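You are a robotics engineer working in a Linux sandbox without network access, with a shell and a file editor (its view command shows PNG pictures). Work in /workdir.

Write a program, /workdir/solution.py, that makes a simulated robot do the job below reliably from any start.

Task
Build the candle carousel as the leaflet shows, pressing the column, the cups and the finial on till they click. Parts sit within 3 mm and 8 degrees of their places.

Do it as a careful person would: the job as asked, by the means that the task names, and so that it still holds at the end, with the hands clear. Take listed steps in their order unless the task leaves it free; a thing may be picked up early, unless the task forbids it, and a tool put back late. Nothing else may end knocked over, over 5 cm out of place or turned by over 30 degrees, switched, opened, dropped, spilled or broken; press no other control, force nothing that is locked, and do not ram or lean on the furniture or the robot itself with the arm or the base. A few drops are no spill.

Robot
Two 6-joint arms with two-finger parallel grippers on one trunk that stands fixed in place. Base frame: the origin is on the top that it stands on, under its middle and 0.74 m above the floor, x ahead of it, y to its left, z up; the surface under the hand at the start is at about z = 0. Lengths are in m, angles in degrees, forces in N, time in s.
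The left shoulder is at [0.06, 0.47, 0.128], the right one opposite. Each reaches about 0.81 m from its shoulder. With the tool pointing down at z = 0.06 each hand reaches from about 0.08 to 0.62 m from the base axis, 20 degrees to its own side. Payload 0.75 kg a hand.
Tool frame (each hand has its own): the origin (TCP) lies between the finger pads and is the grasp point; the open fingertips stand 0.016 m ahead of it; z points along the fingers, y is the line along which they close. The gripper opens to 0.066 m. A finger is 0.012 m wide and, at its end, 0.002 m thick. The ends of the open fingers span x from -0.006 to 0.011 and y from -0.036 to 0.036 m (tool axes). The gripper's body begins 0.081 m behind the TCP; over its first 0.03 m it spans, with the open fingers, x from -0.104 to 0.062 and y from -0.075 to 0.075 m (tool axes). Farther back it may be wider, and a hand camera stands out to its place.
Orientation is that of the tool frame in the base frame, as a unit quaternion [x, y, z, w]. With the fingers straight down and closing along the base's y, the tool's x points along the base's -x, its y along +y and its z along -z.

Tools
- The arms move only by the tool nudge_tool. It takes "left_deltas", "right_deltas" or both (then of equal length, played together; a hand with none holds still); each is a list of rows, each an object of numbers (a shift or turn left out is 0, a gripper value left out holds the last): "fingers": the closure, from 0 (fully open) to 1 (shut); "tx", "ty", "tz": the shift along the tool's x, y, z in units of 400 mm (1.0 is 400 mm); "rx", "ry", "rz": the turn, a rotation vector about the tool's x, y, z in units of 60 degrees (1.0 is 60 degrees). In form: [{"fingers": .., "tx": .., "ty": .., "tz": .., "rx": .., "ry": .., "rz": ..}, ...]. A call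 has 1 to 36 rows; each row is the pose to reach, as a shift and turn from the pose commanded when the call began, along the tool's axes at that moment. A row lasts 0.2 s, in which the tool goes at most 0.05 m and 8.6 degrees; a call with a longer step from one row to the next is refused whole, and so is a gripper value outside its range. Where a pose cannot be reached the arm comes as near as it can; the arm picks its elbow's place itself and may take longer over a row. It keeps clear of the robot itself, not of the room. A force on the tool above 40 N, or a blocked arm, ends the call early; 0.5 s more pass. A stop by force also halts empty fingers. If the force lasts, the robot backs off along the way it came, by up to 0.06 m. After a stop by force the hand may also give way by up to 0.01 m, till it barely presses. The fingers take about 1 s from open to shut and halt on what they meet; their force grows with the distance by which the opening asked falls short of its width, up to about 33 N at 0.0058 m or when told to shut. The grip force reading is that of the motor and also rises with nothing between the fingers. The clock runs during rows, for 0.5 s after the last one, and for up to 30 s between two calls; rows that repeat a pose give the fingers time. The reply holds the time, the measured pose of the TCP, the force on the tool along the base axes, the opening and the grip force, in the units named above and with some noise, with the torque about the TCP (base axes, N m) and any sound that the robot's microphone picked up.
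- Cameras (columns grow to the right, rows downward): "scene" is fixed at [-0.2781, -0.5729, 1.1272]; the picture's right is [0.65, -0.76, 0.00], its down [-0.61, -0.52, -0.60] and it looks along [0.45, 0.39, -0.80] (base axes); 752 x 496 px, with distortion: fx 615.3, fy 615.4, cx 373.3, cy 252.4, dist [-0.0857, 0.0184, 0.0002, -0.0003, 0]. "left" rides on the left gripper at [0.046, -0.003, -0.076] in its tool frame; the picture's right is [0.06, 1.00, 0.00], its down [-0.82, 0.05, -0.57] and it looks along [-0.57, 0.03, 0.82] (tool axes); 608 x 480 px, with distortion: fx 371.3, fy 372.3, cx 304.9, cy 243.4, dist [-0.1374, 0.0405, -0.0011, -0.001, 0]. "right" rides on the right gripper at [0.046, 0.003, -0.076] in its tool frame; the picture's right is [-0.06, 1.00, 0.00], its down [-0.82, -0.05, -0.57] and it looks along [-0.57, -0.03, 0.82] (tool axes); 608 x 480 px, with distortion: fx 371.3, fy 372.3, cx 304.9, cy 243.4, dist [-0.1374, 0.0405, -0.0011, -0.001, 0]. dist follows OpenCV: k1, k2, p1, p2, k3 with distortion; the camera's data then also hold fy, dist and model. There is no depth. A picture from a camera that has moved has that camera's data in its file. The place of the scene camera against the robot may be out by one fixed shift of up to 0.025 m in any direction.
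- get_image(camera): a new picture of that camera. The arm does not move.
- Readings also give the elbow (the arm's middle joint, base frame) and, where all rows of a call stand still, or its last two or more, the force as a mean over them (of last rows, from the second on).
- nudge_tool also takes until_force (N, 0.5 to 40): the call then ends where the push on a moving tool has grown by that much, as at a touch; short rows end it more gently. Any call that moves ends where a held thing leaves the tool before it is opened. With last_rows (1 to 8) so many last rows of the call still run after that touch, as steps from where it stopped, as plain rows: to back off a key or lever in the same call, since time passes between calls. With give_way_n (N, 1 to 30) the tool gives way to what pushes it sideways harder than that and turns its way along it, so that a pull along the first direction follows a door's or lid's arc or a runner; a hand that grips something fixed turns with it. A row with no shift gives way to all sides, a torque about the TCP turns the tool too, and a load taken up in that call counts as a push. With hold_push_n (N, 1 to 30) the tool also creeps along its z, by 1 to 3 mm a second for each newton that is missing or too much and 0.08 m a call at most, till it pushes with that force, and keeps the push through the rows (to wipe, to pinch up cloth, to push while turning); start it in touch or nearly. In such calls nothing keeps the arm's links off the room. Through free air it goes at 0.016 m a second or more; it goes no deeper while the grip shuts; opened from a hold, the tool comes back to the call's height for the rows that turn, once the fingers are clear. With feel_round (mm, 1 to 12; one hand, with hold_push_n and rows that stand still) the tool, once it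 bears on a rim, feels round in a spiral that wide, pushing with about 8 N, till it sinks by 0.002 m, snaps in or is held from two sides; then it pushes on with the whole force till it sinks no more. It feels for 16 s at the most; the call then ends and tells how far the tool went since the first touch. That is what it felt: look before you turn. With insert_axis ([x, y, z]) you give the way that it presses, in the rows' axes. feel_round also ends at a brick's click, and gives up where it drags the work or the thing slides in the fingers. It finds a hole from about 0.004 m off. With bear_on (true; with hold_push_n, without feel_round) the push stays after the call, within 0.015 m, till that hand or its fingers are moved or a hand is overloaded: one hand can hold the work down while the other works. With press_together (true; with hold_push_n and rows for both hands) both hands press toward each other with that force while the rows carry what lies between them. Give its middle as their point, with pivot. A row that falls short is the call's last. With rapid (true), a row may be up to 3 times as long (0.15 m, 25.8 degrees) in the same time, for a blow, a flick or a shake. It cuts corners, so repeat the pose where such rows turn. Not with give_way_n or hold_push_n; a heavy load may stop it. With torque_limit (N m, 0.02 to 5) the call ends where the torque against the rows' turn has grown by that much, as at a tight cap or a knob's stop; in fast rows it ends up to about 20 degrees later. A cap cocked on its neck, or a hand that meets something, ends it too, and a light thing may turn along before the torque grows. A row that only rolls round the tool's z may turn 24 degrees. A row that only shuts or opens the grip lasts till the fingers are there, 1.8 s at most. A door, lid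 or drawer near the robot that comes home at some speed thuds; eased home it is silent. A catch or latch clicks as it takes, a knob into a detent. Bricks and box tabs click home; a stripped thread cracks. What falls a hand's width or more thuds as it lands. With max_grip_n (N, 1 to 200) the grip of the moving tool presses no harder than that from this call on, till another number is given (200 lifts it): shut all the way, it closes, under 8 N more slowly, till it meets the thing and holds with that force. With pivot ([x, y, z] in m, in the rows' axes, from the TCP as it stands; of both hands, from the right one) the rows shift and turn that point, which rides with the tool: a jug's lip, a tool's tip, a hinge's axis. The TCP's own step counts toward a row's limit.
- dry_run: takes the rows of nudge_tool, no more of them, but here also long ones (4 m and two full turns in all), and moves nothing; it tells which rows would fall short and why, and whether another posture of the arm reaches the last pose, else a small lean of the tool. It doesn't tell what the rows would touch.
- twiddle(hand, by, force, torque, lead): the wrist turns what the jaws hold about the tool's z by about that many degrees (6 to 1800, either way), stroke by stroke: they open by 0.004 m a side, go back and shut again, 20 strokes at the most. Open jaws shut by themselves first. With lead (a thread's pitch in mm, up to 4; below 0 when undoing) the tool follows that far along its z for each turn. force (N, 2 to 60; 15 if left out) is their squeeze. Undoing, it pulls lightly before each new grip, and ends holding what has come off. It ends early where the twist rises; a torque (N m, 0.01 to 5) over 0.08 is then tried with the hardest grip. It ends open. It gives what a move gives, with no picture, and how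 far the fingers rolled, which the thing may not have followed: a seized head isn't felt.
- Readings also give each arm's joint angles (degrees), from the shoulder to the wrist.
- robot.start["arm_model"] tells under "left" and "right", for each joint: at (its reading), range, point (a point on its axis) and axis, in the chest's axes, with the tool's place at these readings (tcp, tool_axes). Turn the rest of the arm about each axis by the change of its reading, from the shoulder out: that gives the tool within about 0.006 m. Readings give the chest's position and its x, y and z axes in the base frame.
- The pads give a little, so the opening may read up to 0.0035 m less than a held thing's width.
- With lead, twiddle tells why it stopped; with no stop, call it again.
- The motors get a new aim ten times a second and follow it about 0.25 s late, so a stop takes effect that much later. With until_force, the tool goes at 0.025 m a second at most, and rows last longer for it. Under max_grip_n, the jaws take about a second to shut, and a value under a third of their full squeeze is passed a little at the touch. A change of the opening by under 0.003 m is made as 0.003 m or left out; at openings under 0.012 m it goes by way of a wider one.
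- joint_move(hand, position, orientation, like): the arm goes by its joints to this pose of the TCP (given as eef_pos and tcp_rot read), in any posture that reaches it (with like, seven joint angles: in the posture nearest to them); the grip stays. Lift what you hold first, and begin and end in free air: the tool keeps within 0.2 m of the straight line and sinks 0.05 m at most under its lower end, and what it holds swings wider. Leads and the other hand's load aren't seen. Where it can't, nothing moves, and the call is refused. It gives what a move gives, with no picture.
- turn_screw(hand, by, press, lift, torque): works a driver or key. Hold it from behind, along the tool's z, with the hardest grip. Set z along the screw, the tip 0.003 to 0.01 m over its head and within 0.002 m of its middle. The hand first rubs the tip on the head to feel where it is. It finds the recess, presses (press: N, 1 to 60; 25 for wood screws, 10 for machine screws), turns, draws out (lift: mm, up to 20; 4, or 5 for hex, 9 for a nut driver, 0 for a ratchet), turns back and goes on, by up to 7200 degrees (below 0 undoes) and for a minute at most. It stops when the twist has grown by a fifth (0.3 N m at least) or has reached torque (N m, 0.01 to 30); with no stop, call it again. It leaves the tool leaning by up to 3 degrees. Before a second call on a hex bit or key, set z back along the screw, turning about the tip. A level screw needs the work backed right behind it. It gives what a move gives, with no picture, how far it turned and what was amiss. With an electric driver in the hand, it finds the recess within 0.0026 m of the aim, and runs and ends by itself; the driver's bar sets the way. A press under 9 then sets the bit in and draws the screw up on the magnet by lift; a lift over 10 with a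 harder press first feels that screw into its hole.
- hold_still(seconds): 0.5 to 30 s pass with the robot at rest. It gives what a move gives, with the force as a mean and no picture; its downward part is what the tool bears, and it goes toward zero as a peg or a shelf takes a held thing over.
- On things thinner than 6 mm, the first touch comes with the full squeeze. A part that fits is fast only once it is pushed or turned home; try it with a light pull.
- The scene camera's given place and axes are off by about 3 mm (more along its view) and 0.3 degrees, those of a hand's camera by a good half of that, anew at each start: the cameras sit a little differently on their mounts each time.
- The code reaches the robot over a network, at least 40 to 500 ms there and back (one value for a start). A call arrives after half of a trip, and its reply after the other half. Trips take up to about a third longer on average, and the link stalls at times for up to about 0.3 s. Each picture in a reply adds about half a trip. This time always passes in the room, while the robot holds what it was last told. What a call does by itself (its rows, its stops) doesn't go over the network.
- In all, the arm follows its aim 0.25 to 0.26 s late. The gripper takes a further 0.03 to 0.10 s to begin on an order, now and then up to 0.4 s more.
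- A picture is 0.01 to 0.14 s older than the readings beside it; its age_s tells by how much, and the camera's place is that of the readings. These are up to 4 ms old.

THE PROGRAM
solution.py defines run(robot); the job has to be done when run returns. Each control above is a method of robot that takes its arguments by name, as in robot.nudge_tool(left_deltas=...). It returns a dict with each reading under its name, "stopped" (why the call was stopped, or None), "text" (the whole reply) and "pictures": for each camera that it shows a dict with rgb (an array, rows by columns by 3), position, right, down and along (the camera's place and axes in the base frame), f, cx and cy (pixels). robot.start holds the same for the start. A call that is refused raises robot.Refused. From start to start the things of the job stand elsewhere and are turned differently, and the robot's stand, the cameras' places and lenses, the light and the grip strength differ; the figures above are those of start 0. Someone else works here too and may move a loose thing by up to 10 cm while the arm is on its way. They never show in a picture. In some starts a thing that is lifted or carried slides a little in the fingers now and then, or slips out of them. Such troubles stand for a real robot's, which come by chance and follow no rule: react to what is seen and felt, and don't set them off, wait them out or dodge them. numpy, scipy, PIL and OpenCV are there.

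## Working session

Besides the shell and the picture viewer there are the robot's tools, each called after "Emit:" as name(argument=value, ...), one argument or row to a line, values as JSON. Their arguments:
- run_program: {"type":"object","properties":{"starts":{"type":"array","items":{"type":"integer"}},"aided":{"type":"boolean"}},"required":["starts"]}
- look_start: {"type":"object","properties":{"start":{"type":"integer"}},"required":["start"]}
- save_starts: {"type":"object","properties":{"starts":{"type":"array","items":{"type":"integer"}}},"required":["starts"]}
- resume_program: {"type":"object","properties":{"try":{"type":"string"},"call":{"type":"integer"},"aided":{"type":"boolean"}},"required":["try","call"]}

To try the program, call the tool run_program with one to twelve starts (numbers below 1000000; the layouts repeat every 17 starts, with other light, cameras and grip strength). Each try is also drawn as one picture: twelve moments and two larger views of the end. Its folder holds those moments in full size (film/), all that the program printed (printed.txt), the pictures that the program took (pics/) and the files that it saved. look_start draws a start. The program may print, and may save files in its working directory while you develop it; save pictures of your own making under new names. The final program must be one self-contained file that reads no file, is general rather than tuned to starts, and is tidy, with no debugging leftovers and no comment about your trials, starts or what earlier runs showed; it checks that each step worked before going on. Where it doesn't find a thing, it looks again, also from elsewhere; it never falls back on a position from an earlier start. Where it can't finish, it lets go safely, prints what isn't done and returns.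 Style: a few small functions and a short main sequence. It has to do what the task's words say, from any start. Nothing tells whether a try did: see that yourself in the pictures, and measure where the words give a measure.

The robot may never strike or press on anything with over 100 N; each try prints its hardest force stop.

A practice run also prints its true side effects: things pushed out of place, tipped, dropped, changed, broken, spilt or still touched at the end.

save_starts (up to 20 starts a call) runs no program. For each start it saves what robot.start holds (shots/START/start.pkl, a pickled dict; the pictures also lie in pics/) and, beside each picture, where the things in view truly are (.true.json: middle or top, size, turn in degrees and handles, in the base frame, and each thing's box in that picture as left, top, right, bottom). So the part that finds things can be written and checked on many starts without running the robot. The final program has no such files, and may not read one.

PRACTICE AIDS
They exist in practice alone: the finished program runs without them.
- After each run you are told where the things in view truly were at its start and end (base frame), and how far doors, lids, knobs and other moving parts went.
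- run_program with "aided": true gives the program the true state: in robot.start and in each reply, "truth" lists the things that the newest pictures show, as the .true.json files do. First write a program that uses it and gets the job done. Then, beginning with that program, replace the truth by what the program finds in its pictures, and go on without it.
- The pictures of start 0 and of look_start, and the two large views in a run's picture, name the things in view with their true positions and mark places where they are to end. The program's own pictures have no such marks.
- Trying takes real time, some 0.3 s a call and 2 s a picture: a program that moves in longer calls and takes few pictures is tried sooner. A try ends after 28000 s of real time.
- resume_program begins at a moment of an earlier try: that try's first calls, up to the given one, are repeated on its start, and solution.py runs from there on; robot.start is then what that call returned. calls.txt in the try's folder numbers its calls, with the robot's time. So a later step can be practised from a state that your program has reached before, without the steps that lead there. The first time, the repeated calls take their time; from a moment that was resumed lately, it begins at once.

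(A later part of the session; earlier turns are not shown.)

View /tmp/a.png

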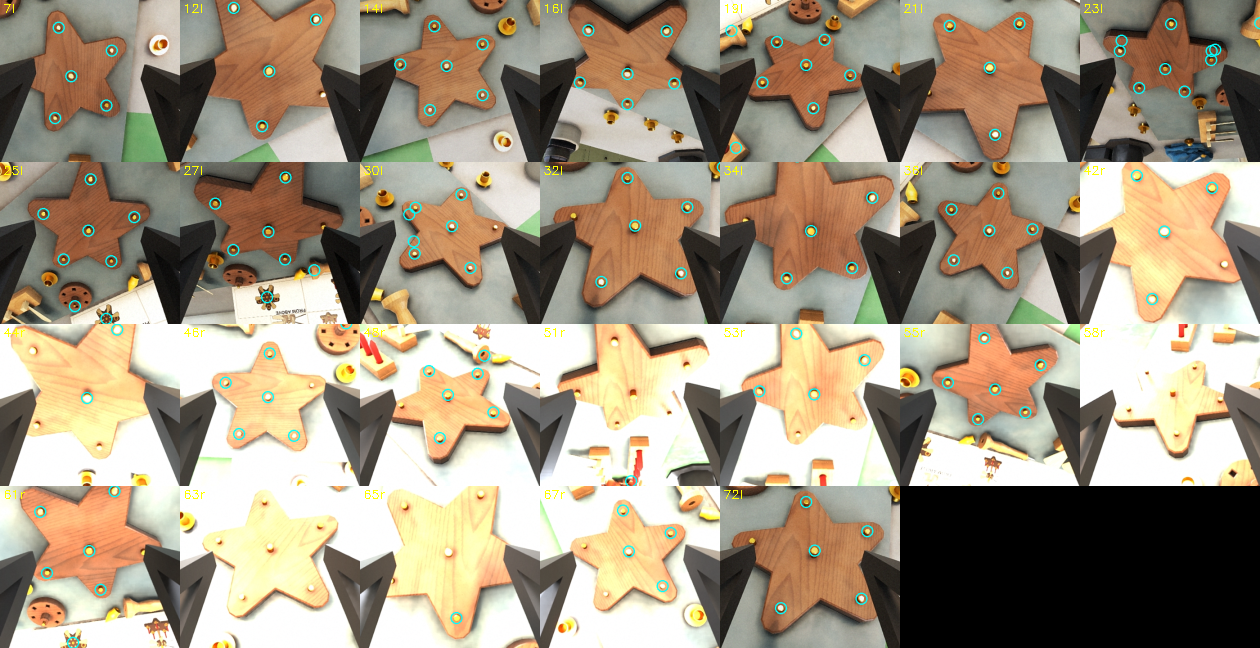

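```bash
cd /workdir; ls; ls src; wc -l src/p*.py; cat src/p3.py
```

```text
bak29
bak30
dev
ins
lsall.py
pics
runs
shots
solution.py
src
st
start0
sy
bak25
dbg.py
dr.py
e1.py
ed.py
fin.py
ld.py
ls1.py
mk.py
p1.py
p2.py
p2a.py
p3.py
p3_old.py
p4.py
p5.py
p5_old.py
p5_v2.py
p6.py
p6_v2.py
p7.py
pk.py
plot.py
t1.py
t10.py
t11.py
t12.py
t13.py
t14.py
t15.py
t16.py
t17.py
t18.py
t19.py
t2.py
t20.py
t21.py
t22.py
t23.py
t24.py
t25.py
t26.py
t27.py
t28.py
t29.py
t3.py
t30.py
t31.py
t32.py
t33.py
t34.py
t35.py
t36.py
t37.py
t38.py
t39.py
t4.py
t40.py
t41.py
t42.py
t43.py
t44.py
t45.py
t46.py
t47.py
t48.py
t49.py
t5.py
t50.py
t51.py
t52.py
t6.py
t7.py
t8.py
t9.py
x1.py
x2.py
x3.py
x4.py
x6.py
x7.py
x8.py
x9.py
   327 src/p1.py
    99 src/p2.py
    85 src/p2a.py
   261 src/p3.py
   213 src/p3_old.py
   178 src/p4.py
   375 src/p5.py
   406 src/p5_old.py
   220 src/p5_v2.py
   403 src/p6.py
   252 src/p6_v2.py
   143 src/p7.py
    13 src/pk.py
    11 src/plot.py
  2986 total


# ------------------------------------------------------------------ vision

UNKNOWN, FAMILIAR = (6, 6, 5, 8, 8, 12), (3, 3, 2, 3, 3, 4)     # how far poses may be out, in mm and degrees
SHADE = np.array([-9, 0.2, -0.25])                              # what shade does to hue, saturation and brightness


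class View:
    """A hand camera's picture, freed of lens distortion, with the camera's true pose."""

    SIZE = np.array([656, 512])

    def __init__(self, picture, arm):
        self.arm, self.given, self.read = arm, camera_pose(picture), arm.read_pose()
        self.pose, self.focal = arm.true_camera(self.given), picture["f"]
        lens = np.array([[self.focal, 0, picture["cx"]], [0, picture["fy"], picture["cy"]], [0, 0, 1]])
        ideal = np.array([[self.focal, 0, self.SIZE[0] / 2], [0, self.focal, self.SIZE[1] / 2], [0, 0, 1]])
        maps = cv2.initUndistortRectifyMap(lens, np.array(picture["dist"]), None, ideal, self.SIZE, cv2.CV_32FC1)
        self.rgb = cv2.remap(picture["rgb"], *maps, cv2.INTER_CUBIC, borderMode=cv2.BORDER_REPLICATE)
        self.clear = cv2.remap(np.ones(picture["rgb"].shape[:2], np.uint8), *maps, cv2.INTER_NEAREST)
        smooth = cv2.GaussianBlur(self.rgb, (0, 0), 0.7).astype(np.float32) / 255
        self.lab = cv2.cvtColor(smooth, cv2.COLOR_RGB2LAB) * np.float32([0.4, 1, 1])
        self.hsv, self.shades, self.likenesses = cv2.cvtColor(smooth, cv2.COLOR_RGB2HSV), [0], {}
        for finger in both_fingers(FINGER, arm.read("opening")):
            self.hide(apply(self.pose @ inv(arm.lens()), finger))

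    def silhouette(self, piece):
        return cv2.convexHull(np.clip(self.project(piece), -2000, 2000).round().astype(np.int32))

    def hide(self, piece):
        cv2.fillConvexPoly(self.clear, self.silhouette(piece), 0)
        cv2.polylines(self.clear, [self.silhouette(piece)], True, 0, 8)

    def cover(self, pieces):
        """For each pixel, the top of the highest piece that it shows."""
        tops = np.full(self.clear.shape, -1, np.float32)
        for piece in sorted(pieces, key=lambda piece: piece[:, 2].max()):
            if apply(inv(self.pose), piece)[:, 2].min() > 0.01:
                cv2.fillConvexPoly(tops, self.silhouette(piece), float(piece[:, 2].max()))
        return tops

    def at(self, image, pixels):
        x, y = np.moveaxis(np.clip(pixels, 0, self.SIZE - 1).round().astype(int), -1, 0)
        return image[y, x]

    def shows(self, pixels):
        return (self.at(self.clear, pixels) > 0) & np.all((pixels > 3) & (pixels < self.SIZE - 4), -1)

    def likeness(self, kind):
        """How much each pixel has the colour of that kind of part, from 0 to 1."""
        if kind not in self.likenesses:
            hue_low, hue_high, pale, vivid, dim = kind.colour
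            hue, saturation, value = np.moveaxis([self.hsv - shade * SHADE for shade in self.shades], -1, 0)
            inside = [(wrap(hue) - hue_low) / 6, (hue_high - wrap(hue)) / 6, (saturation - pale) / 0.15,
                      (vivid - saturation) / 0.15 + (vivid == 1), (value - dim) / 0.15]
            self.likenesses[kind] = np.clip(np.min(inside, axis=0).max(0) + 0.5, 0, 1).astype(np.float32)
        return self.likenesses[kind]

    def project(self, points):
        local = (points - self.pose[:3, 3]) @ self.pose[:3, :3]
        return local[..., :2] / np.maximum(local[..., 2:], 0.005) * self.focal + self.SIZE / 2

    def project_held(self, points):
        return self.project(apply(self.pose @ inv(self.arm.lens()), points))

    def on_plane(self, pixels, z):
        rays = np.c_[(pixels - self.SIZE / 2) / self.focal, np.ones(len(pixels))] @ self.pose[:3, :3].T
        return self.pose[:3, 3] + rays * (z - self.pose[2, 3]) / np.minimum(rays[:, 2:], -1e-6)


def pin_spots(view):
    """Middles of the small bright spots that lie on reddish wood."""
    red, green, blue = np.moveaxis(view.rgb.astype(np.float32), 2, 0)
    excess = green - cv2.morphologyEx(cv2.GaussianBlur(green, (0, 0), 1), cv2.MORPH_OPEN, np.ones((23, 23)))
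    peak = cv2.dilate(cv2.GaussianBlur(excess, (0, 0), 1.5), np.ones((21, 21)))
    bright = (excess > 0.55 * peak) & (peak > 35) & (red > 0.95 * blue)
    count, labels, stats, centres = cv2.connectedComponentsWithStats(bright.astype(np.uint8))
    wood = (red > 1.2 * green) & (view.clear > 0)
    spots = []
    for label in range(1, count):
        width, height, area = stats[label, 2:]
        if 12 < area < 500 and area > 0.45 * max(width, height) ** 2:
            spot = (labels == label).astype(np.uint8)
            around = cv2.dilate(spot, np.ones((13, 13))) > cv2.dilate(spot, np.ones((7, 7)))
            if wood[around].mean() > 0.7:
                spots.append(centres[label])
    return np.reshape(spots, (-1, 2))


def fingertip_offset(views):
    """How far the open fingers, which show dark in all views of their camera, are from where they are taken to be."""
    grey = np.percentile([view.lab[..., 0] for view in views], 80, axis=0).astype(np.float32)
    window, corners = np.mgrid[-22:22:0.25, -22:22:0.25].T, []
    for guess, inward in zip(views[0].project_held(FINGERTIPS), (-1, 1)):
        levels = sample(grey, guess + window)
        dark = window[levels < np.percentile(levels, [3, 60]).mean()]
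        corners.append(guess + dark[np.argmax(dark @ [inward, -1])])
    fit = least_squares(lambda offset: (views[0].project_held(FINGERTIPS + offset) - corners).ravel(), np.zeros(3))
    return fit.x if abs(fit.fun).max() < 2 and norm(fit.x) < 5 * MM else np.zeros(3)


def sample(image, pixels):
    pixels = pixels.astype(np.float32)
    return cv2.remap(image, pixels[..., 0], pixels[..., 1], cv2.INTER_LINEAR, borderMode=cv2.BORDER_REPLICATE)


def outline(view, pieces, gap=3.0):
    """Points on the rim that these convex pieces show together, with its outward normals in the picture."""
    points, normals, hulls = [np.zeros((0, 3))], [np.zeros((0, 2))], []
    for corners in pieces:
        pixels = np.clip(view.project(corners), -2000, 2000)
        starts = cv2.convexHull(pixels.astype(np.float32), returnPoints=False).ravel()
        ends = np.roll(starts, -1)
        sides = pixels[ends] - pixels[starts]
        lengths = norm(sides, axis=1) + 1e-9
        outward = sides[:, ::-1] * [1, -1] / lengths[:, None]
        hulls.append((outward, (outward * pixels[starts]).sum(1)))
        along = np.arange(gap / 2, lengths.sum(), gap)
        side = np.searchsorted(lengths.cumsum(), along)
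        rest = ((lengths.cumsum()[side] - along) / lengths[side])[:, None]
        points.append(corners[starts[side]] * rest + corners[ends[side]] * (1 - rest))
        normals.append(outward[side])
    points, normals = np.concatenate(points), np.concatenate(normals)
    beyond = view.project(points) + 0.7 * normals
    free = np.ones(len(points), bool)
    for outward, offsets in hulls:
        free &= (beyond @ outward.T - offsets).max(1) > 0
    return points[free], normals[free]


def find_edges(view, likeness, points, normals, polarity, reach):
    """How far out the best edge lies from each outline point, in pixels, and how strong it is."""
    offsets = np.arange(-reach - 2, reach + 2.1, 0.5)
    lines = view.project(points)[:, None] + normals[:, None] * offsets[:, None]
    colours, alike, offsets = sample(view.lab, lines), sample(likeness, lines), offsets[2:-2]
    change = colours[:, :-4] - colours[:, 4:]
    strength = np.maximum(polarity * change[..., 0], 0) if polarity else norm(change, axis=2)
    favour = np.exp(-0.4 * (offsets / reach) ** 2) * (1 if polarity else 1 + 0.8 * (alike[:, :-4] - alike[:, 4:]))
    best, rows = np.clip((strength * favour).argmax(1), 2, len(offsets) - 3), np.arange(len(points))
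    before, peak, after = (strength[rows, best + step] for step in (-2, 0, 2))
    return offsets[best] + np.clip(0.5 * (before - after) / np.minimum(before - 2 * peak + after, -1e-6), -1, 1), peak


def edge_clues(view, members, screens, reach):
    """Visible outline points of (kind, pose) pairs with their normals, gaps to the nearest edge and polarity."""
    cover = view.cover(screens + [piece for kind, pose in members for piece in placed(pose, kind.pieces)])
    clues, total = [np.zeros((0, 8))], 1
    for kind, pose in members:
        for pieces, polarity in [(kind.pieces, 0), (kind.bright, 1), (kind.dark, -1)]:
            points, normals = outline(view, placed(pose, pieces))
            pixels = view.project(points)
            shown = view.shows(pixels) & (view.at(cover, pixels + 2.5 * normals) < points[:, 2] + 1.5 * MM)
            points, normals, total = points[shown], normals[shown], total + len(points) * (not polarity)
            if len(points):
                gaps, strengths = find_edges(view, view.likeness(kind), points, normals, polarity, reach)
                clues.append(np.c_[points, normals, gaps, strengths, np.full(len(gaps), polarity)])
    return np.concatenate(clues), total


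def fit_outlines(views, members, frame, spread, reaches, screens=(), mark_weight=1):
    """Finds the motion that lays the outlines of (kind, pose) pairs on the edges in the pictures.

    spread tells how far they may be out: shifts in millimetres and turns in degrees about the frame's axes.
    Gives the motion, the share of the visible outline that was found, and the share that is visible."""
    spread, state = np.array(spread) * [MM, MM, MM, 1, 1, 1], np.zeros(7)

    def change(values):
        return frame @ motion(values[:6] * spread) @ inv(frame)

    for reach in reaches:
        nudges = np.array([change(state + 0.01 * unit) for unit in np.eye(7)[:6]]) @ inv(change(state))
        moved, rows, total = [(kind, change(state) @ pose) for kind, pose in members], [], 0
        for view in views:
            clues, count = edge_clues(view, moved, list(screens), reach)
            points, normals, gaps, strengths, marks = np.split(clues, [3, 5, 6, 7], axis=1)
            slopes = ((view.project(apply(nudges, points)) - view.project(points)) * normals).sum(2).T / 0.01
            rows.append(np.c_[slopes, 0.3 * (marks == 0), gaps, (strengths > 2.5) * np.where(marks, mark_weight, 1)])
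            total += count
        slopes, gaps, weights = np.split(np.concatenate(rows), [7, 8], axis=1)
        gaps, weights, step = gaps[:, 0] - slopes[:, 6] * state[6], weights[:, 0], np.zeros(7)
        for width in np.linspace(reach, 0.4 * reach, 5):
            trust = weights / (1 + ((gaps - slopes @ step) / width) ** 2) ** 2 / (0.7 * reach) ** 2
            step = np.linalg.solve(slopes.T * trust @ slopes + np.eye(7), slopes.T * trust @ gaps - state)
        state += step
    found = (abs(gaps - slopes @ step) < 1) & (weights > 0)
    return change(state), found.sum() / max(len(found), 20), np.count_nonzero(slopes[:, 6]) / total


def fit_pose(views, kind, pose, spread, reaches=(8, 5, 3, 2, 2), screens=()):
    """Fits one part about its middle; gives its pose and the shares of its outline found and visible."""
    middle = shift(*apply(pose, [kind.middle])[0])
    change, share, shown = fit_outlines(views, [(kind, pose)], middle, spread, reaches, screens)
    return change @ pose, share, shown


def at_rest(kind, rest, yaw):
    """The pose of a part that lies in one of its ways with its middle over the origin."""
    lean, spin, height = rest
    pose = turn("z", yaw) @ turn("y", lean) @ turn("z", spin) @ shift(*-kind.middle)
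    return shift(z=height - apply(pose, kind.corners)[:, 2].min()) @ pose


def guesses(view, kind, rests, floor):
    """Rough poses at which the part's outline encloses its colour, the best first."""
    likeness, found = view.likeness(kind), []
    patches = cv2.morphologyEx(((likeness > 0.5) & (view.clear > 0)).astype(np.uint8), cv2.MORPH_OPEN, np.ones((3, 3)))
    _, labels, stats, centres = cv2.connectedComponentsWithStats(cv2.dilate(patches, np.ones((5, 5))))
    rests = [at_rest(kind, rest, yaw) for rest in rests
             for yaw in np.arange(0, 360 if rest[0] % 180 else kind.period or 1, 10)]
    for label in 1 + np.flatnonzero(stats[1:, 4] > 250):
        seeds = np.argwhere(labels[::3, ::3] == label)[:, ::-1] * 3.0
        for rest in rests:
            height = floor + apply(rest, [kind.middle])[0, 2]
            centre = view.on_plane(centres[[label]], height)[0]
            if norm(centre - view.pose[:3, 3]) > 0.55:
                break
            points, normals = outline(view, placed(shift(*centre[:2], floor) @ rest, kind.body))
            picks = np.linspace(0, len(points) - 1, 40).astype(int)
            rim = seeds[:, None] + view.project(points[picks]) - centres[label]
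            shown = view.shows(rim)
            contrast = sample(likeness, rim - 3 * normals[picks]) - sample(likeness, rim + 4 * normals[picks])
            scores = (contrast * shown).sum(1) / np.maximum(shown.sum(1), 32)
            for best in np.argsort(-scores)[:30]:
                if scores[best] > 0.35:
                    found.append((scores[best], shift(*view.on_plane(seeds[[best]], height)[0, :2], floor) @ rest))
    return distinct(kind, found, 0.8)


def distinct(kind, scored, alike=-2):
    """Of (score, pose) pairs, the best ones that lie apart or whose axes are less alike than this."""
    kept = []
    for score, pose in sorted(scored, key=lambda pair: -pair[0]):
        if all(norm(apply(pose - other, [kind.middle])[0, :2]) > 0.025 or pose[:3, 2] @ other[:3, 2] < alike
               for _, other in kept):
            kept.append((score, pose))
    return kept


def sightings(view, kind, rests, floor=0.009):
    """(score, pose) of each part of one kind that a picture seems to show."""
    found = []
    for score, guess in guesses(view, kind, rests, floor)[:14]:
        pose, share, shown = fit_pose([view], kind, guess, UNKNOWN)
        if share > 0.6 and shown > 0.5:
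            found.append((share * shown + 0.3 * score, pose))
    return found


def confirmed(views, kind, found):
    """Poses of the sightings that hold up in all pictures which show them, the surest first."""
    poses = []
    for score, pose in distinct(kind, found, 0.8):
        shares = np.array([view.shows(view.project(apply(pose, kind.corners))).mean() for view in views])
        seeing = [view for view, share in zip(views, shares) if share >= min(0.6, shares.max())]
        pose, share, _ = fit_pose(seeing, kind, pose, UNKNOWN, reaches=(10, 8, 5, 3, 2, 2))
        share = max(share, np.mean([fit_pose([view], kind, pose, FAMILIAR, (2,))[1] for view in seeing]) - 0.15)
        say("confirm", kind.name, f"{score:.2f} {share:.2f} {len(seeing)}", show(pose))
        if share > 0.6 and score + share > 1.4:
            poses.append((score + share, pose))
    return [pose for _, pose in distinct(kind, poses)]
```

```bash
cd /workdir; cat src/p4.py
```

```text
# ---------------------------------------------------------------- planning

PARKED = np.array([0.0, -45, 120, 0, 90, 0])
ROOMY, TIGHT = 10 * MM, 2 * MM


class Relief:
    """Height maps of what stands on the table, without the fan and with it, in cells of one millimetre."""

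    CORNER, CELLS, FAN = np.array([0, -0.7]), np.array([750, 1400]), 0.175

    def __init__(self, pieces, floor, leaflet):
        slope = 1.9 * (np.arange(self.CELLS[0]) * MM - leaflet)
        self.heights = np.full((2, *self.CELLS[::-1]), floor, np.float32)
        posts = [ring(radius, height, 12) + [x, y, 0] for x, y, radius, height in
                 [(0.02, 0, 0.06, 1), (0.06, 0.47, 0.1, 0.17), (0.06, -0.47, 0.1, 0.17)]]
        for piece in sorted(pieces + posts, key=lambda piece: piece[:, 2].max()):
            outline = cv2.convexHull(((piece[:, :2] - self.CORNER) / MM).round().astype(np.int32))
            for heights in self.heights[int(piece[:, 2].min() > self.FAN):]:
                cv2.fillConvexPoly(heights, outline, float(max(piece[:, 2].max(), floor)))
        self.heights = np.maximum(self.heights, slope.astype(np.float32))
        self.grown = {}

    def under(self, points, margin):
        if margin not in self.grown:
            kernel = np.ones((2 * round(margin / MM) + 1,) * 2)
            self.grown[margin] = np.array([cv2.dilate(heights, kernel) for heights in self.heights])
        x, y = np.moveaxis(np.clip((points[..., :2] - self.CORNER) / MM + 0.5, 0, self.CELLS - 1).astype(int), -1, 0)
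        return self.grown[margin][(points[..., 2] > self.FAN - margin).astype(int), y, x]

    def clears(self, points, margin):
        return np.all(points[..., 2] > self.under(points, margin) + margin, -1)

    def admits(self, arm, joints, opening, margin=ROOMY, load=None):
        """Which of these joint angles are within range and keep the arm and its load off everything."""
        joints = np.atleast_2d(joints)
        free = in_range(joints) & (wrist_ahead(joints) > 0.05)
        frames = arm.frames(joints[free])
        tips = np.concatenate(both_fingers(FINGER_SKIN, opening) + ([] if load is None else [load]))
        free[free] = (self.clears(apply(frames[:, -1], tips), margin)
                      & self.clears(apply(frames[:, -1], HAND_SKIN), min(ROOMY, 2.5 * margin))
                      & self.clears(apply(frames[:, 2], FOREARM_SKIN), ROOMY))
        return free


def joint_effort(joints, other):
    return norm((joints - other) * [2, 2, 1.5, 1, 1, 0.6], axis=-1)


def travel(arm, relief, goal):
    """Moves to joint angles by a free way, straight if it can, else by raised detours."""
    arm.resume_aim()
    start, opening, dice = np.clip(arm.joints(), *JOINT_RANGE), arm.read("opening"), np.random.default_rng(0)
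    routes, load = [np.array([start, goal])], arm.load and arm.load.skin()
    for size in np.linspace(2, 35, 250):
        detours = start + np.outer(np.sort(dice.random(2)), goal - start)
        detours += size * (dice.normal(0, 0.5, (2, 6)) * [0.5, 1, 1, 1, 1, 1] - [0, 0.7, 0, 0, 0, 0])
        routes.append(np.vstack([start, np.clip(detours, *JOINT_RANGE), goal]))
    for margin in (2 * ROOMY, ROOMY, TIGHT):
        for route in routes:
            path = subdivide(route, 1.5)
            heights = arm.frames(path)[:, -1, 2, 3]
            ends = np.minimum(joint_effort(path, start), joint_effort(path, goal)) < 8
            if (heights.min() > min(heights[0] - 0.005, heights[-1] - 0.005, 0.12)
                    and relief.admits(arm, path[~ends][::4], opening, margin, load).all()
                    and relief.admits(arm, path[~ends], opening, margin, load).all()
                    and relief.admits(arm, path[ends][1:-1], opening, TIGHT, load).all()):
                return arm.follow(path[1:], rest=1)
    raise Setback(f"the {arm.side} arm has no free way")


def viewpoints(arm, point, distance, azimuths, slants):
    """Joint angles from which the camera sees a point, just above the gap between the fingers."""
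    sight = arm.lens() @ turn("x", 10) @ shift(z=distance)
    tools = pointing_down(azimuths, slants - 25)
    tools[:, :3, 3] = point - tools[:, :3, :3] @ sight[:3, 3]
    return arm.solve(tools)


def look_at(arm, relief, point, distance, skip=0):
    """Takes a picture of a point from above; skip asks for another side than the handiest."""
    azimuths, slants = np.mgrid[0:360:15, -40:41:10].reshape(2, -1)
    joints = viewpoints(arm, point, distance, azimuths, slants)
    usable = np.flatnonzero(relief.admits(arm, joints, arm.read("opening"), 2 * ROOMY))
    if not len(usable):
        raise Setback(f"the {arm.side} arm cannot look there")
    costs = joint_effort(joints[usable], arm.joints()) + 4 * abs(slants[usable])
    travel(arm, relief, joints[usable[np.argsort(costs)[7 * skip % len(usable)]]])
    return arm.look()


# ------------------------------------------------------------- calibration

def match_pins(view, spots, yaw):
    """Finds the star's pin pattern, turned about as yaw says: its pose, pin numbers and pixels."""
    places = view.on_plane(spots, BOARD + PIN_TOPS[1, 2])
    best = None
    for centre, outer in itertools.product(view.on_plane(spots, BOARD + PIN_TOPS[0, 2]), places):
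        scale = norm((outer - centre)[:2]) / 0.084
        if abs(scale - 1) < 0.2:
            star = shift(*centre[:2], BOARD) @ turn("z", yaw + wrap(heading(outer - centre) - yaw, 72))
            gaps = norm(apply(star, PIN_TOPS * scale)[:, None, :2] - places[:, :2], axis=2)
            seen = np.flatnonzero(gaps.min(1) < 0.018)
            score = len(seen) - 20 * gaps.min(1)[seen].sum()
            if len(seen) >= 4 and (best is None or score > best[0]):
                best = score, star, seen, spots[gaps.argmin(1)[seen]]
    return best and best[1:]


def fit_calibration(arms, views, matches, star):
    """Adjusts the arms' errors, the views' poses and the star's pose to the pins matched."""
    def adopt(values):
        for arm, errors in zip(arms, values[3:].reshape(len(arms), -1)):
            arm.errors = errors * ERROR_SPREAD
            own = [view for view in views if view.arm is arm]
            for view, camera in zip(own, arm.true_camera(np.array([view.given for view in own]))):
                view.pose = camera
        return star @ shift(*values[:2] * 0.01) @ turn("z", values[2])

    def misfits(values):
        tops = apply(adopt(values), PIN_TOPS)
        gaps = [(view.project(tops[match[0]]) - match[1]).ravel() for view, match in zip(views, matches) if match]
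        return np.concatenate(gaps + [0.3 * values[3:]])

    values = np.zeros(3 + len(arms) * len(ERROR_SPREAD))
    for loss in ("soft_l1", "cauchy"):
        values = least_squares(misfits, values, loss=loss, max_nfev=40).x
    return adopt(values)


def spot_star(arms, relief):
    for skip, y, arm in itertools.product(range(3), (0, 0.12, -0.12), arms):
        view = look_at(arm, relief, [0.3, y, 0.04], 0.3, skip)
        match = match_pins(view, pin_spots(view), 0)
        if match and len(match[1]) >= 5:
            return match[0], arm
        travel(arm, relief, PARKED)
    raise Setback("the star base is not to be seen")


def varied_viewpoints(arm, relief, point, count):
    dice = np.random.default_rng(0)
    joints = np.concatenate([viewpoints(arm, point, distance, dice.uniform(0, 360, 200), dice.uniform(-45, 45, 200))
                             for distance in (0.22, 0.26, 0.31)])
    joints = joints[relief.admits(arm, joints, 0.066, 2 * ROOMY) & (joints[:, 4] > 20)]
    chosen = [0]
    while len(chosen) < count:
        chosen.append(joint_effort(joints[:, None], joints[chosen]).min(1).argmax())
    return sorted(joints[chosen], key=lambda angles: angles[5])


def calibrate(arms, relief):
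    """Learns how each arm truly stands from many views of the star's pins; gives the star's pose."""
    star, first = spot_star(arms, relief)
    views = []
    for arm, count in [(first, 12), (arms[arms[0] is first], 12), (first, 1)]:
        for joints in varied_viewpoints(arm, relief, star[:3, 3] + [0, 0, 0.03], count):
            travel(arm, relief, joints)
            views.append(arm.look())
        travel(arm, relief, PARKED)
    for arm in arms:
        arm.align([view for view in views if view.arm is arm])
    spots = [pin_spots(view) for view in views]
    matches = [match_pins(view, own, heading(star[:, 0])) for view, own in zip(views, spots)]
    star = fit_calibration(arms, views, [match and match[1:] for match in matches], star)
    matches = []
    for view, own in zip(views, spots):
        gaps = norm(view.project(apply(star, PIN_TOPS))[:, None] - np.r_[own, [[-99, -99]]], axis=2)
        seen = np.flatnonzero(gaps.min(1) < 2.5)
        matches.append((seen, own[gaps.argmin(1)[seen]]) if len(seen) >= 3 else None)
    if not matches[-1] or matches.count(None) > 4:
        raise Setback("the views of the star base do not agree")
    star = fit_calibration(arms, views, matches, star)
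    for arm in arms:
        arm.jaws = arm.jaws @ shift(*fingertip_offset([view for view in views if view.arm is arm]))
    return star
```

```bash
cd /workdir; cat src/p1.py src/p2.py
```

```text
"""Builds the candle carousel with two arms, guided by the hand cameras.

Poses are 4x4 matrices in the base frame, lengths are metres, angles degrees.
"""
import contextlib
import copy
import functools
import itertools
from dataclasses import dataclass, field

import cv2
import numpy as np
from scipy.optimize import least_squares, linear_sum_assignment
from scipy.spatial import ConvexHull
from scipy.spatial.transform import Rotation

inv, norm = np.linalg.inv, np.linalg.norm
MM = 0.001


class Setback(Exception):
    """A step did not work, so things have to be looked at anew."""


# ---------------------------------------------------------------- geometry

def turn(axis, degrees):
    i, j = {"x": (1, 2), "y": (2, 0), "z": (0, 1)}[axis]
    angle = np.radians(degrees)
    pose = np.zeros(np.shape(angle) + (4, 4)) + np.eye(4)
    pose[..., i, i] = pose[..., j, j] = np.cos(angle)
    pose[..., j, i], pose[..., i, j] = np.sin(angle), -np.sin(angle)
    return pose


def shift(x=0.0, y=0.0, z=0.0):
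    pose = np.eye(4)
    pose[:3, 3] = x, y, z
    return pose


def motion(six):
    """Pose from a shift and a rotation vector."""
    pose = shift(*six[:3])
    pose[:3, :3] = Rotation.from_rotvec(six[3:], degrees=True).as_matrix()
    return pose


def rotation_vector(pose):
    return Rotation.from_matrix(pose[..., :3, :3]).as_rotvec(degrees=True)


def apply(pose, points):
    return np.asarray(points) @ np.swapaxes(pose[..., :3, :3], -1, -2) + pose[..., None, :3, 3]


def placed(pose, pieces):
    return [apply(pose, piece) for piece in pieces]


def heading(vector):
    return np.degrees(np.arctan2(vector[1], vector[0]))


def wrap(angle, period=360):
    return (angle + period / 2) % period - period / 2


def tilt(pose):
    return np.degrees(np.arccos(np.clip(pose[2, 2], -1, 1)))


def ring(radius, z, count, first=0):
    angles = np.radians(first + np.arange(count) * 360 / count)
    return np.c_[radius * np.cos(angles), radius * np.sin(angles), np.full(count, z)]


def pointing_down(azimuth, lean):
    """Tool axes with the fingers down, their tips swung toward the azimuth by lean."""
    return turn("z", azimuth) @ turn("y", 180 - lean)


# -------------------------------------------------------------------- arms

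ELBOW, FOREARM, HAND = np.array([0.05955, 0, 0.3]), 0.3, 0.1997
JOINT_RANGE = np.array([[-100, -85, 24, -150, 12, -170], [100, 66, 165, 150, 121, 170]])
JOINT_SAG = np.array([0, 0.15, 0.17, 0.75, 0.25, 0])            # degrees per N m of own weight
JOINT_PLAY = np.array([0.3, 0.72, 0.5, 0.12, 0.08, 0.26])       # lag by friction, degrees
JOINT_GIVE = np.array([1.3, 0.22, 0.25, 1.1, 0.37, 1.5])        # degrees per N m of outer load
TRIM_GAIN = np.repeat([0.5, 0.25], 3)                           # share of a miss that is taken for a lasting one
ERROR_SPREAD = np.repeat([3, 0.5, 10 * MM, 0.5, 1.5 * MM, 0.2], [6, 6, 3, 3, 3, 3])


def link_frames(sign, joints):
    """Frames of the six joints and of the tool, from the shoulder."""
    links = [np.eye(4), np.eye(4), shift(*ELBOW), shift(z=FOREARM), np.eye(4), np.eye(4)]
    frames = [np.eye(4)]
    for link, axis, angle in zip(links, "zyyzyz", np.moveaxis(joints, -1, 0)):
        frames.append(frames[-1] @ link @ turn(axis, angle * sign if axis == "z" else angle))
    return np.stack(frames[1:] + [frames[-1] @ shift(z=HAND)], -3)


def joint_angles(sign, tool):
    """Joint angles that bring the tool to a pose seen from the shoulder; out of range if it is too far."""
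    x, y, z = np.moveaxis(tool[..., :3, 3] - HAND * tool[..., :3, 2], -1, 0)
    upper, crook = norm(ELBOW), np.arctan2(ELBOW[0], ELBOW[2])
    cosine = (x * x + y * y + z * z - upper ** 2 - FOREARM ** 2) / (2 * upper * FOREARM)
    bend = np.arccos(np.clip(cosine, -1, 1))
    rise = np.arctan2(np.hypot(x, y), z) - np.arctan2(FOREARM * np.sin(bend), upper + FOREARM * cosine)
    waist, shoulder, elbow = np.degrees([np.arctan2(y, x), rise - crook, bend + crook])
    wrist = turn("y", -shoulder - elbow) @ turn("z", -waist) @ tool
    roll = np.degrees(np.arctan2(wrist[..., 1, 2], wrist[..., 0, 2]))
    pitch = np.degrees(np.arccos(np.clip(wrist[..., 2, 2], -1, 1)))
    spin = np.degrees(np.arctan2(wrist[..., 2, 1], -wrist[..., 2, 0]))
    return np.stack([sign * waist, shoulder, elbow, sign * roll, pitch, sign * spin], -1)


def joint_axes(sign, frames):
    return np.where(np.array([1, 0, 0, 1, 0, 1])[:, None], sign * frames[..., :6, :3, 2], frames[..., :6, :3, 1])


def jacobian(sign, frames, point):
    """How far a point that rides on the tool moves per radian of each joint (6 x 3)."""
    return np.cross(joint_axes(sign, frames), point[..., None, :] - frames[..., :6, :3, 3])


def weight_torque(sign, joints):
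    frames = link_frames(sign, joints)
    masses = [(1, ELBOW / 2), (2, [0, 0, FOREARM / 2]), (6, [-0.02, 0, -0.11])]
    return sum(-0.8 * 9.81 * (np.arange(6) <= link)
               * jacobian(sign, frames, apply(frames[..., link, :, :], [centre])[..., 0, :])[..., 2]
               for link, centre in masses)


def in_range(joints, leeway=0):
    return np.all((joints >= JOINT_RANGE[0] - leeway) & (joints <= JOINT_RANGE[1] + leeway), -1)


def wrist_ahead(joints):
    """How far the wrist is ahead of the first joint's axis, near which the arm cannot be steered."""
    shoulder, forearm = np.radians([joints[..., 1], joints[..., 1] + joints[..., 2]])
    return ELBOW[0] * np.cos(shoulder) + ELBOW[2] * np.sin(shoulder) + FOREARM * np.sin(forearm)


def subdivide(waypoints, step):
    legs = [np.linspace(a, b, int(abs(b - a).max() / step) + 2)[1:] for a, b in zip(waypoints, waypoints[1:])]
    return np.concatenate([waypoints[:1]] + legs)


def camera_pose(picture):
    pose = shift(*picture["position"])
    pose[:3, :3] = Rotation.from_matrix(np.transpose([picture[k] for k in ("right", "down", "along")])).as_matrix()
    return pose


class Arm:
    """One arm, moved and read in true poses: its calibration, sag and friction are allowed for."""

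    def __init__(self, robot, side):
        self.robot, self.side, self.reply = robot, side, robot.start
        self.sign = -1 if side == "left" else 1
        self.shoulder = shift(0.06, -0.47 * self.sign, 0.128)
        self.zero = np.zeros(3)                     # how far the position readings are off the camera's given places
        self.mount = inv(self.read_pose()) @ camera_pose(robot.start["pictures"][side])
        self.errors = np.zeros(len(ERROR_SPREAD))   # joint offsets, joint give, base pose, camera pose
        self.jaws = np.eye(4)                       # the fingers' true frame on the wrist's tool frame
        self.trim, self.rising = np.zeros(6), np.zeros(6, bool)
        self.load, self.clicked = None, False       # the part in the hand, posed in the tool frame
        self.aim, self.aim_known = self.read_joints(self.read_pose()), False

    def read(self, name):
        return self.reply[f"{self.side}_{name}"]

    def read_pose(self):
        rotation = Rotation.from_quat(self.read("tcp_rot")).as_rotvec(degrees=True)
        return motion(np.r_[self.read("eef_pos") - self.zero, rotation])

    def align(self, views):
        """Tells the camera's mount from the readings' fixed shift, by views with the hand turned many ways."""
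        reads, cameras = np.array([view.read for view in views]), np.array([view.given for view in views])
        terms = np.c_[reads[:, :3, :3].reshape(-1, 3), np.tile(np.eye(3), (len(views), 1))]
        shifts = np.linalg.lstsq(terms, (cameras - reads)[:, :3, 3].ravel(), rcond=None)[0]
        self.mount = motion(np.r_[shifts[:3], rotation_vector(inv(reads) @ cameras).mean(0)])
        self.zero, self.aim_known = self.zero - shifts[3:], False

    def read_joints(self, read_pose):
        return joint_angles(self.sign, inv(self.shoulder) @ read_pose)

    def misreading(self, joints):
        return self.errors[:6] + self.errors[6:12] * weight_torque(self.sign, joints)

    def base(self):
        return self.shoulder @ motion(self.errors[12:18])

    def frames(self, joints):
        frames = self.base() @ link_frames(self.sign, joints)
        frames[..., -1, :, :] = frames[..., -1, :, :] @ self.jaws
        return frames

    def solve(self, tool):
        return joint_angles(self.sign, inv(self.base()) @ tool @ inv(self.jaws))

    def reach(self, tools):
        joints = self.solve(tools)
        if not in_range(joints, 3).all():
            raise Setback(f"the {self.side} arm does not reach that far")
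        return joints

    def joints(self):
        read = self.read_joints(self.read_pose())
        return read + self.misreading(read)

    def tool(self):
        return self.frames(self.joints())[-1]

    def lens(self):
        """The camera's pose on the tool."""
        return inv(self.jaws) @ motion(self.errors[18:]) @ self.mount

    def true_camera(self, given):
        read = self.read_joints(given @ inv(self.mount))
        return self.frames(read + self.misreading(read))[..., -1, :, :] @ self.lens()

    def ideal_aim(self, joints):
        """What a frictionless arm would have to be told to stand at these joint angles."""
        read = joints - self.misreading(joints - self.misreading(joints))
        return read - JOINT_SAG * weight_torque(self.sign, read)

    def call(self, rows, **options):
        self.reply = self.robot.nudge_tool(**{self.side + "_deltas": rows}, **options)
        self.clicked |= "snap" in self.reply["text"] or "click" in self.reply["text"]
        if self.reply["stopped"] or "out of reach" in self.reply["text"]:
            self.aim, self.aim_known = self.ideal_aim(self.joints()), False
            raise Setback(f"the {self.side} arm fell short: {self.reply['stopped'] or 'out of reach'}")

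    def send(self, aims, pace=1.0, rest=0):
        """Plays a path of aimed joint angles as rows."""
        aims = subdivide(np.vstack([self.aim, aims]), 0.5)
        poses = link_frames(self.sign, aims)[:, -1]
        steps = inv(poses[:-1]) @ poses[1:]
        length = np.maximum(norm(steps[:, :3, 3], axis=1) / 0.036, norm(rotation_vector(steps), axis=1) / 6)
        marks = [*np.flatnonzero(np.diff(np.r_[0, np.cumsum(length / pace) // 1])[:-1]) + 1] + [-1] * (1 + rest)
        for first in range(0, len(marks), 16):
            chunk = marks[first:first + 16]
            deltas = inv(link_frames(self.sign, self.aim)[-1]) @ poses[chunk]
            rows = np.c_[deltas[:, :3, 3] / 0.4, rotation_vector(deltas) / 60].tolist()
            self.call([dict(zip(("tx", "ty", "tz", "rx", "ry", "rz"), row)) for row in rows])
            self.aim = aims[chunk[-1]]

    def follow(self, path, pace=1.0, rest=0):
        """Moves through true joint angles, leading each joint by its friction lag."""
        lags = []
        for step in np.diff(np.vstack([self.joints(), path]), axis=0):
            self.rising = np.where(abs(step) > 0.02, step > 0, self.rising)
            lags.append(np.where(self.rising, JOINT_PLAY, -JOINT_PLAY) + self.trim)
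        self.send(self.ideal_aim(np.array(path)) + lags, pace, rest)

    def glide(self, goal, pace=0.5):
        """Moves the tool straight to a pose."""
        start = self.tool()
        change = np.r_[(inv(start) @ goal)[:3, 3], rotation_vector(inv(start) @ goal)]
        shares = np.linspace(0, 1, int(norm(change[:3]) / 0.01) + 2)[1:]
        self.follow(self.reach(start @ np.array([motion(share * change) for share in shares])), pace, rest=1)

    def correct(self, goal, point):
        """One step toward a tool pose; the stiffly running joints move only as far as this point needs them."""
        joints = self.joints()
        frames, wanted = self.frames(joints), self.reach(goal) - joints
        effect = np.c_[np.radians(jacobian(self.sign, frames, apply(frames[-1], [point])[0])) * [1, 1, 0.4] / MM,
                       0.4 * joint_axes(self.sign, frames)]
        options = []
        for moving in (np.array(big + (True,) * 3) for big in itertools.product((False, True), repeat=3)):
            steps = np.linalg.lstsq(effect.T * moving, wanted @ effect, rcond=1e-3)[0] * moving
            doubt = moving * np.where((steps > 0) == self.rising, 0.08, 0.16) * norm(effect, axis=1)
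            options.append((norm(np.r_[(wanted - steps) @ effect, doubt[:3]]), moving, steps))
        _, moving, steps = min(options, key=lambda option: option[0])
        self.rising = np.where(moving, steps > 0, self.rising)
        lead = np.where(self.rising, JOINT_PLAY, -JOINT_PLAY) * np.where(moving, 0.8, 0.3)
        self.send(self.ideal_aim(joints + steps) + lead + self.trim, rest=1)
        self.trim = np.clip(self.trim + moving * TRIM_GAIN * (joints + steps - self.joints()), -0.6, 0.6)

    def settle(self, goal, point=(0, 0, 0), within=0.6 * MM):
        """Corrects till this point of the tool stands where the goal puts it."""
        for attempt in range(8):
            miss = (apply(goal, [point]) - apply(self.tool(), [point]))[0]
            askew = norm(rotation_vector(inv(self.tool()) @ goal))
            if norm(miss * [1, 1, 0.3]) < within * (1 + attempt / 8) and askew < 1.6:
                return
            self.correct(goal, point)

    def plunger(self, point):
        """Gives a function that sinks the tool from here, steers this point of it aside and bears down on it."""
        joints, tool = self.joints(), self.tool()
        frames = self.frames(joints)
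        levers, axes = jacobian(self.sign, frames, apply(tool, [point])[0]), joint_axes(self.sign, frames)
        slope = np.degrees(np.linalg.solve(np.c_[levers, axes].T, [0, 0, -1, 0, 0, 0]))
        willing = np.r_[np.clip(abs(slope[:3]) / 100, 0.1, 1), 1, 1, 1]
        steer = np.degrees(np.linalg.pinv(np.c_[levers, 0.02 * axes].T * willing, 0.06)[:, :2].T * willing)
        start = self.ideal_aim(joints) + np.clip(slope / 100, -0.8, 0.8) * JOINT_PLAY + self.trim
        self.rising = slope > 0

        def plunge(depth, aside=(0, 0), force=0):
            self.send(start + slope * depth + aside @ steer - JOINT_GIVE * levers[:, 2] * force, 0.3, rest=1)
        return plunge

    def relax(self):
        """Takes the push off the tool."""
        self.send(self.ideal_aim(self.joints()) + self.trim, 0.3)

    def resume_aim(self):
        """Ties the aim to a known pose again; the hand has to be in free air."""
        if self.aim_known:
            return
        aim = self.ideal_aim(self.joints())
        pose = self.shoulder @ link_frames(self.sign, aim)[-1]
        with contextlib.suppress(self.robot.Refused):
            self.reply = self.robot.joint_move(
                hand=self.side, position=(pose[:3, 3] + self.zero).tolist(), like=np.insert(aim, 2, 0).tolist(),
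                orientation=Rotation.from_matrix(pose[:3, :3]).as_quat().tolist())
            self.aim, self.aim_known = aim, True

    def set_opening(self, width, **options):
        self.call([{"fingers": float(np.clip(1 - width / 0.066, 0, 1))}] * 2, **options)

    def look(self):
        picture = self.robot.get_image(camera=self.side)["pictures"][self.side]
        return View(picture, self)


# ------------------------------------------------------------------ shapes

def box(xs, ys, zs):
    """Corners of a box given in millimetres."""
    return np.array(list(itertools.product(xs, ys, zs))) * MM


def lathe(*profile):
    """Convex pieces of a turned part given as (height, radius) in millimetres."""
    rings = [ring(radius * MM, height * MM, 32) for height, radius in profile]
    return [np.r_[low, high] for low, high in zip(rings, rings[1:])]


def skin(pieces, pitch):
    """Points spread over the faces of convex pieces."""
    points = []
    for piece in pieces:
        for corners in piece[ConvexHull(piece, qhull_options="QJ").simplices]:
            count = int(norm(corners - np.roll(corners, 1, 0), axis=1).max() / pitch) + 1
            shares = [(a, b, count - a - b) for a in range(count + 1) for b in range(count + 1 - a)]
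            points.append(np.array(shares) @ corners / count)
    points = np.concatenate(pieces + points)
    return points[np.unique((points / pitch).round(), axis=0, return_index=True)[1]]


FINGER = np.r_[box((-3, 8.5), (0, 2), (16,)), box((-22, 28), (2, 26), (-46,)), box((-17, 23), (2, 30), (-72,))]
FINGERTIPS = box((8.2,), (33, -33), (16,))
FINGER_SKIN = np.r_[FINGER, skin([FINGER], 5 * MM)]
HAND_SKIN = skin([box((-18, 22), (-75, 75), (-98, -72)), box((-36, 18), (-25, 25), (-135, -85)),
                  np.r_[box((-104,), (-28, 28), (-96,)), box((-114,), (-28, 28), (-119,)),
                        box((-70, -36), (-28, 28), (-141, -110))],
                  box((22, 62), (-12, 12), (-95, -70)), box((-33, 33), (-35, 35), (-230, -130))], 12 * MM)
FOREARM_SKIN = skin([box((-32, 32), (-35, 35), (-40, 330))], 16 * MM)


def both_fingers(points, opening):
    return [(points + [0, opening / 2, 0]) * [1, side, 1] for side in (1, -1)]


def patch(radius, height):
    return ring(radius * MM, height * MM, 24)


def lying(*tilts):
    return tuple((lean, 0, 0) for lean in tilts)


@dataclass(eq=False)
class Kind:
    """What one kind of part looks like, in a frame at the middle of its seat with z up."""
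    name: str
    colour: tuple                                   # hue, saturation and brightness ranges
    body: list                                      # convex pieces of that colour
    trim: list = field(default_factory=list)        # convex pieces of other colours
    bright: list = field(default_factory=list)      # flat patches that show brighter than their rim
    dark: list = field(default_factory=list)        # flat patches that show darker than their rim
    period: float = 0                               # turn after which it looks the same; 0 if round
    rests: tuple = ((0, 0, 0),)                     # tilt, spin and height of the ways in which the kit holds it
    tumbles: tuple = ()                             # the same for all ways in which it lies firmly on a flat top
    teeters: tuple = ()                             # and for those in which it lies barely, or leans on something

    def __post_init__(self):
        self.pieces = self.body + self.trim
        self.corners, self.skin = np.concatenate(self.pieces), skin(self.pieces, 6 * MM)
        self.middle = (np.concatenate(self.body).min(0) + np.concatenate(self.body).max(0)) / 2


BOARD = 0.012
PIN_TOPS = np.r_[[[0, 0, 0.036]], ring(0.084, 0.030, 5)]
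HUB_HOLES = [turn("z", 30 + 60 * k) @ shift(0.031, 0, 0.018) for k in range(6)]
PEG_HOLE = box((-3.6, 3.6), (-3.6, 3.6), (-1.5, -1.6))
WALNUT = (10, 27, 0.4, 1, 0.12)
STAR_POINT = np.concatenate([box((x,), (-y, y), (21,)) for x, y in [(0, 0), (50.1, 36.4), (107, 14.8), (113.8, 5.9)]])
BLADE = np.concatenate([box((x,), (-y, y), (-0.7, 0.7))
                        for x, y in [(5.6, 6.2), (74.9, 22.3), (80.5, 19.7), (84.7, 10.7), (86.5, 3.6)]])

STAR = Kind("star base", WALNUT, [apply(turn("z", 72 * k), STAR_POINT) for k in range(5)],
            bright=[patch(4 if k == 0 else 3, 0) + top for k, top in enumerate(PIN_TOPS)], period=72)
COLUMN = Kind("column", (25, 41, 0.42, 0.85, 0.3),
              lathe((0, 21), (9.7, 21), (16, 15), (26.3, 9.2), (49.8, 12.5), (85.5, 8.5), (133.7, 8.5),
                    (139.4, 10.4), (146.2, 5.4)),
              lathe((146.2, 1.5), (175.8, 1.5), (180, 0.3)), rests=lying(94.4), tumbles=lying(94.4, 0))
CUP = Kind("cup", (15, 65, 0.55, 1, 0.2),
           lathe((0, 12.1), (12, 12.1)) + lathe((12, 19), (13.4, 19)) + lathe((13.4, 9.9), (29, 9.9)),
           dark=[patch(8.4, 29)], rests=lying(0, 60), tumbles=lying(0, 60, 120, 180))
CANDLE = Kind("candle", (-12, 9, 0.5, 1, 0.25), lathe((0, 7), (62, 7), (70, 2)), lathe((70, 1), (78, 1)),
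              rests=((0, 0, 0.008),), tumbles=lying(90, 0))
HUB = Kind("hub", WALNUT, lathe((0, 41.7), (17, 41.7)) + lathe((17, 9), (34, 9)), lathe((34, 3), (42, 3)),
           bright=[patch(3, 42)], dark=[apply(hole, PEG_HOLE) for hole in HUB_HOLES], period=60,
           tumbles=lying(0, 147), teeters=lying(35, 70))
VANE = Kind("vane", (38, 65, 0.15, 0.52, 0.6),
            [box((-5.6, 5.6), (-5.6, 5.6), (0, 23.1)), apply(shift(z=0.0076) @ turn("x", 30), BLADE)],
            [box((-3.25, 3.25), (-3.25, 3.25), (-16, 0))], period=360, rests=((0, 0, 0.011),),
            tumbles=((90, 100, 0), (90, -100, 0)), teeters=((146, 71, 0), (118, 90, 0), (35, -100, 0)))
SLOT = Kind("rack slot", VANE.colour, [PEG_HOLE], dark=[PEG_HOLE], period=90)
FINIAL = Kind("finial", (41, 62, 0.5, 1, 0.5), lathe((0, 8.9), (9.1, 9), (16.1, 11), (20.4, 10.7), (43.3, 1.2)),
              rests=lying(82.6), tumbles=lying(82.6, 0, 112.5))
```

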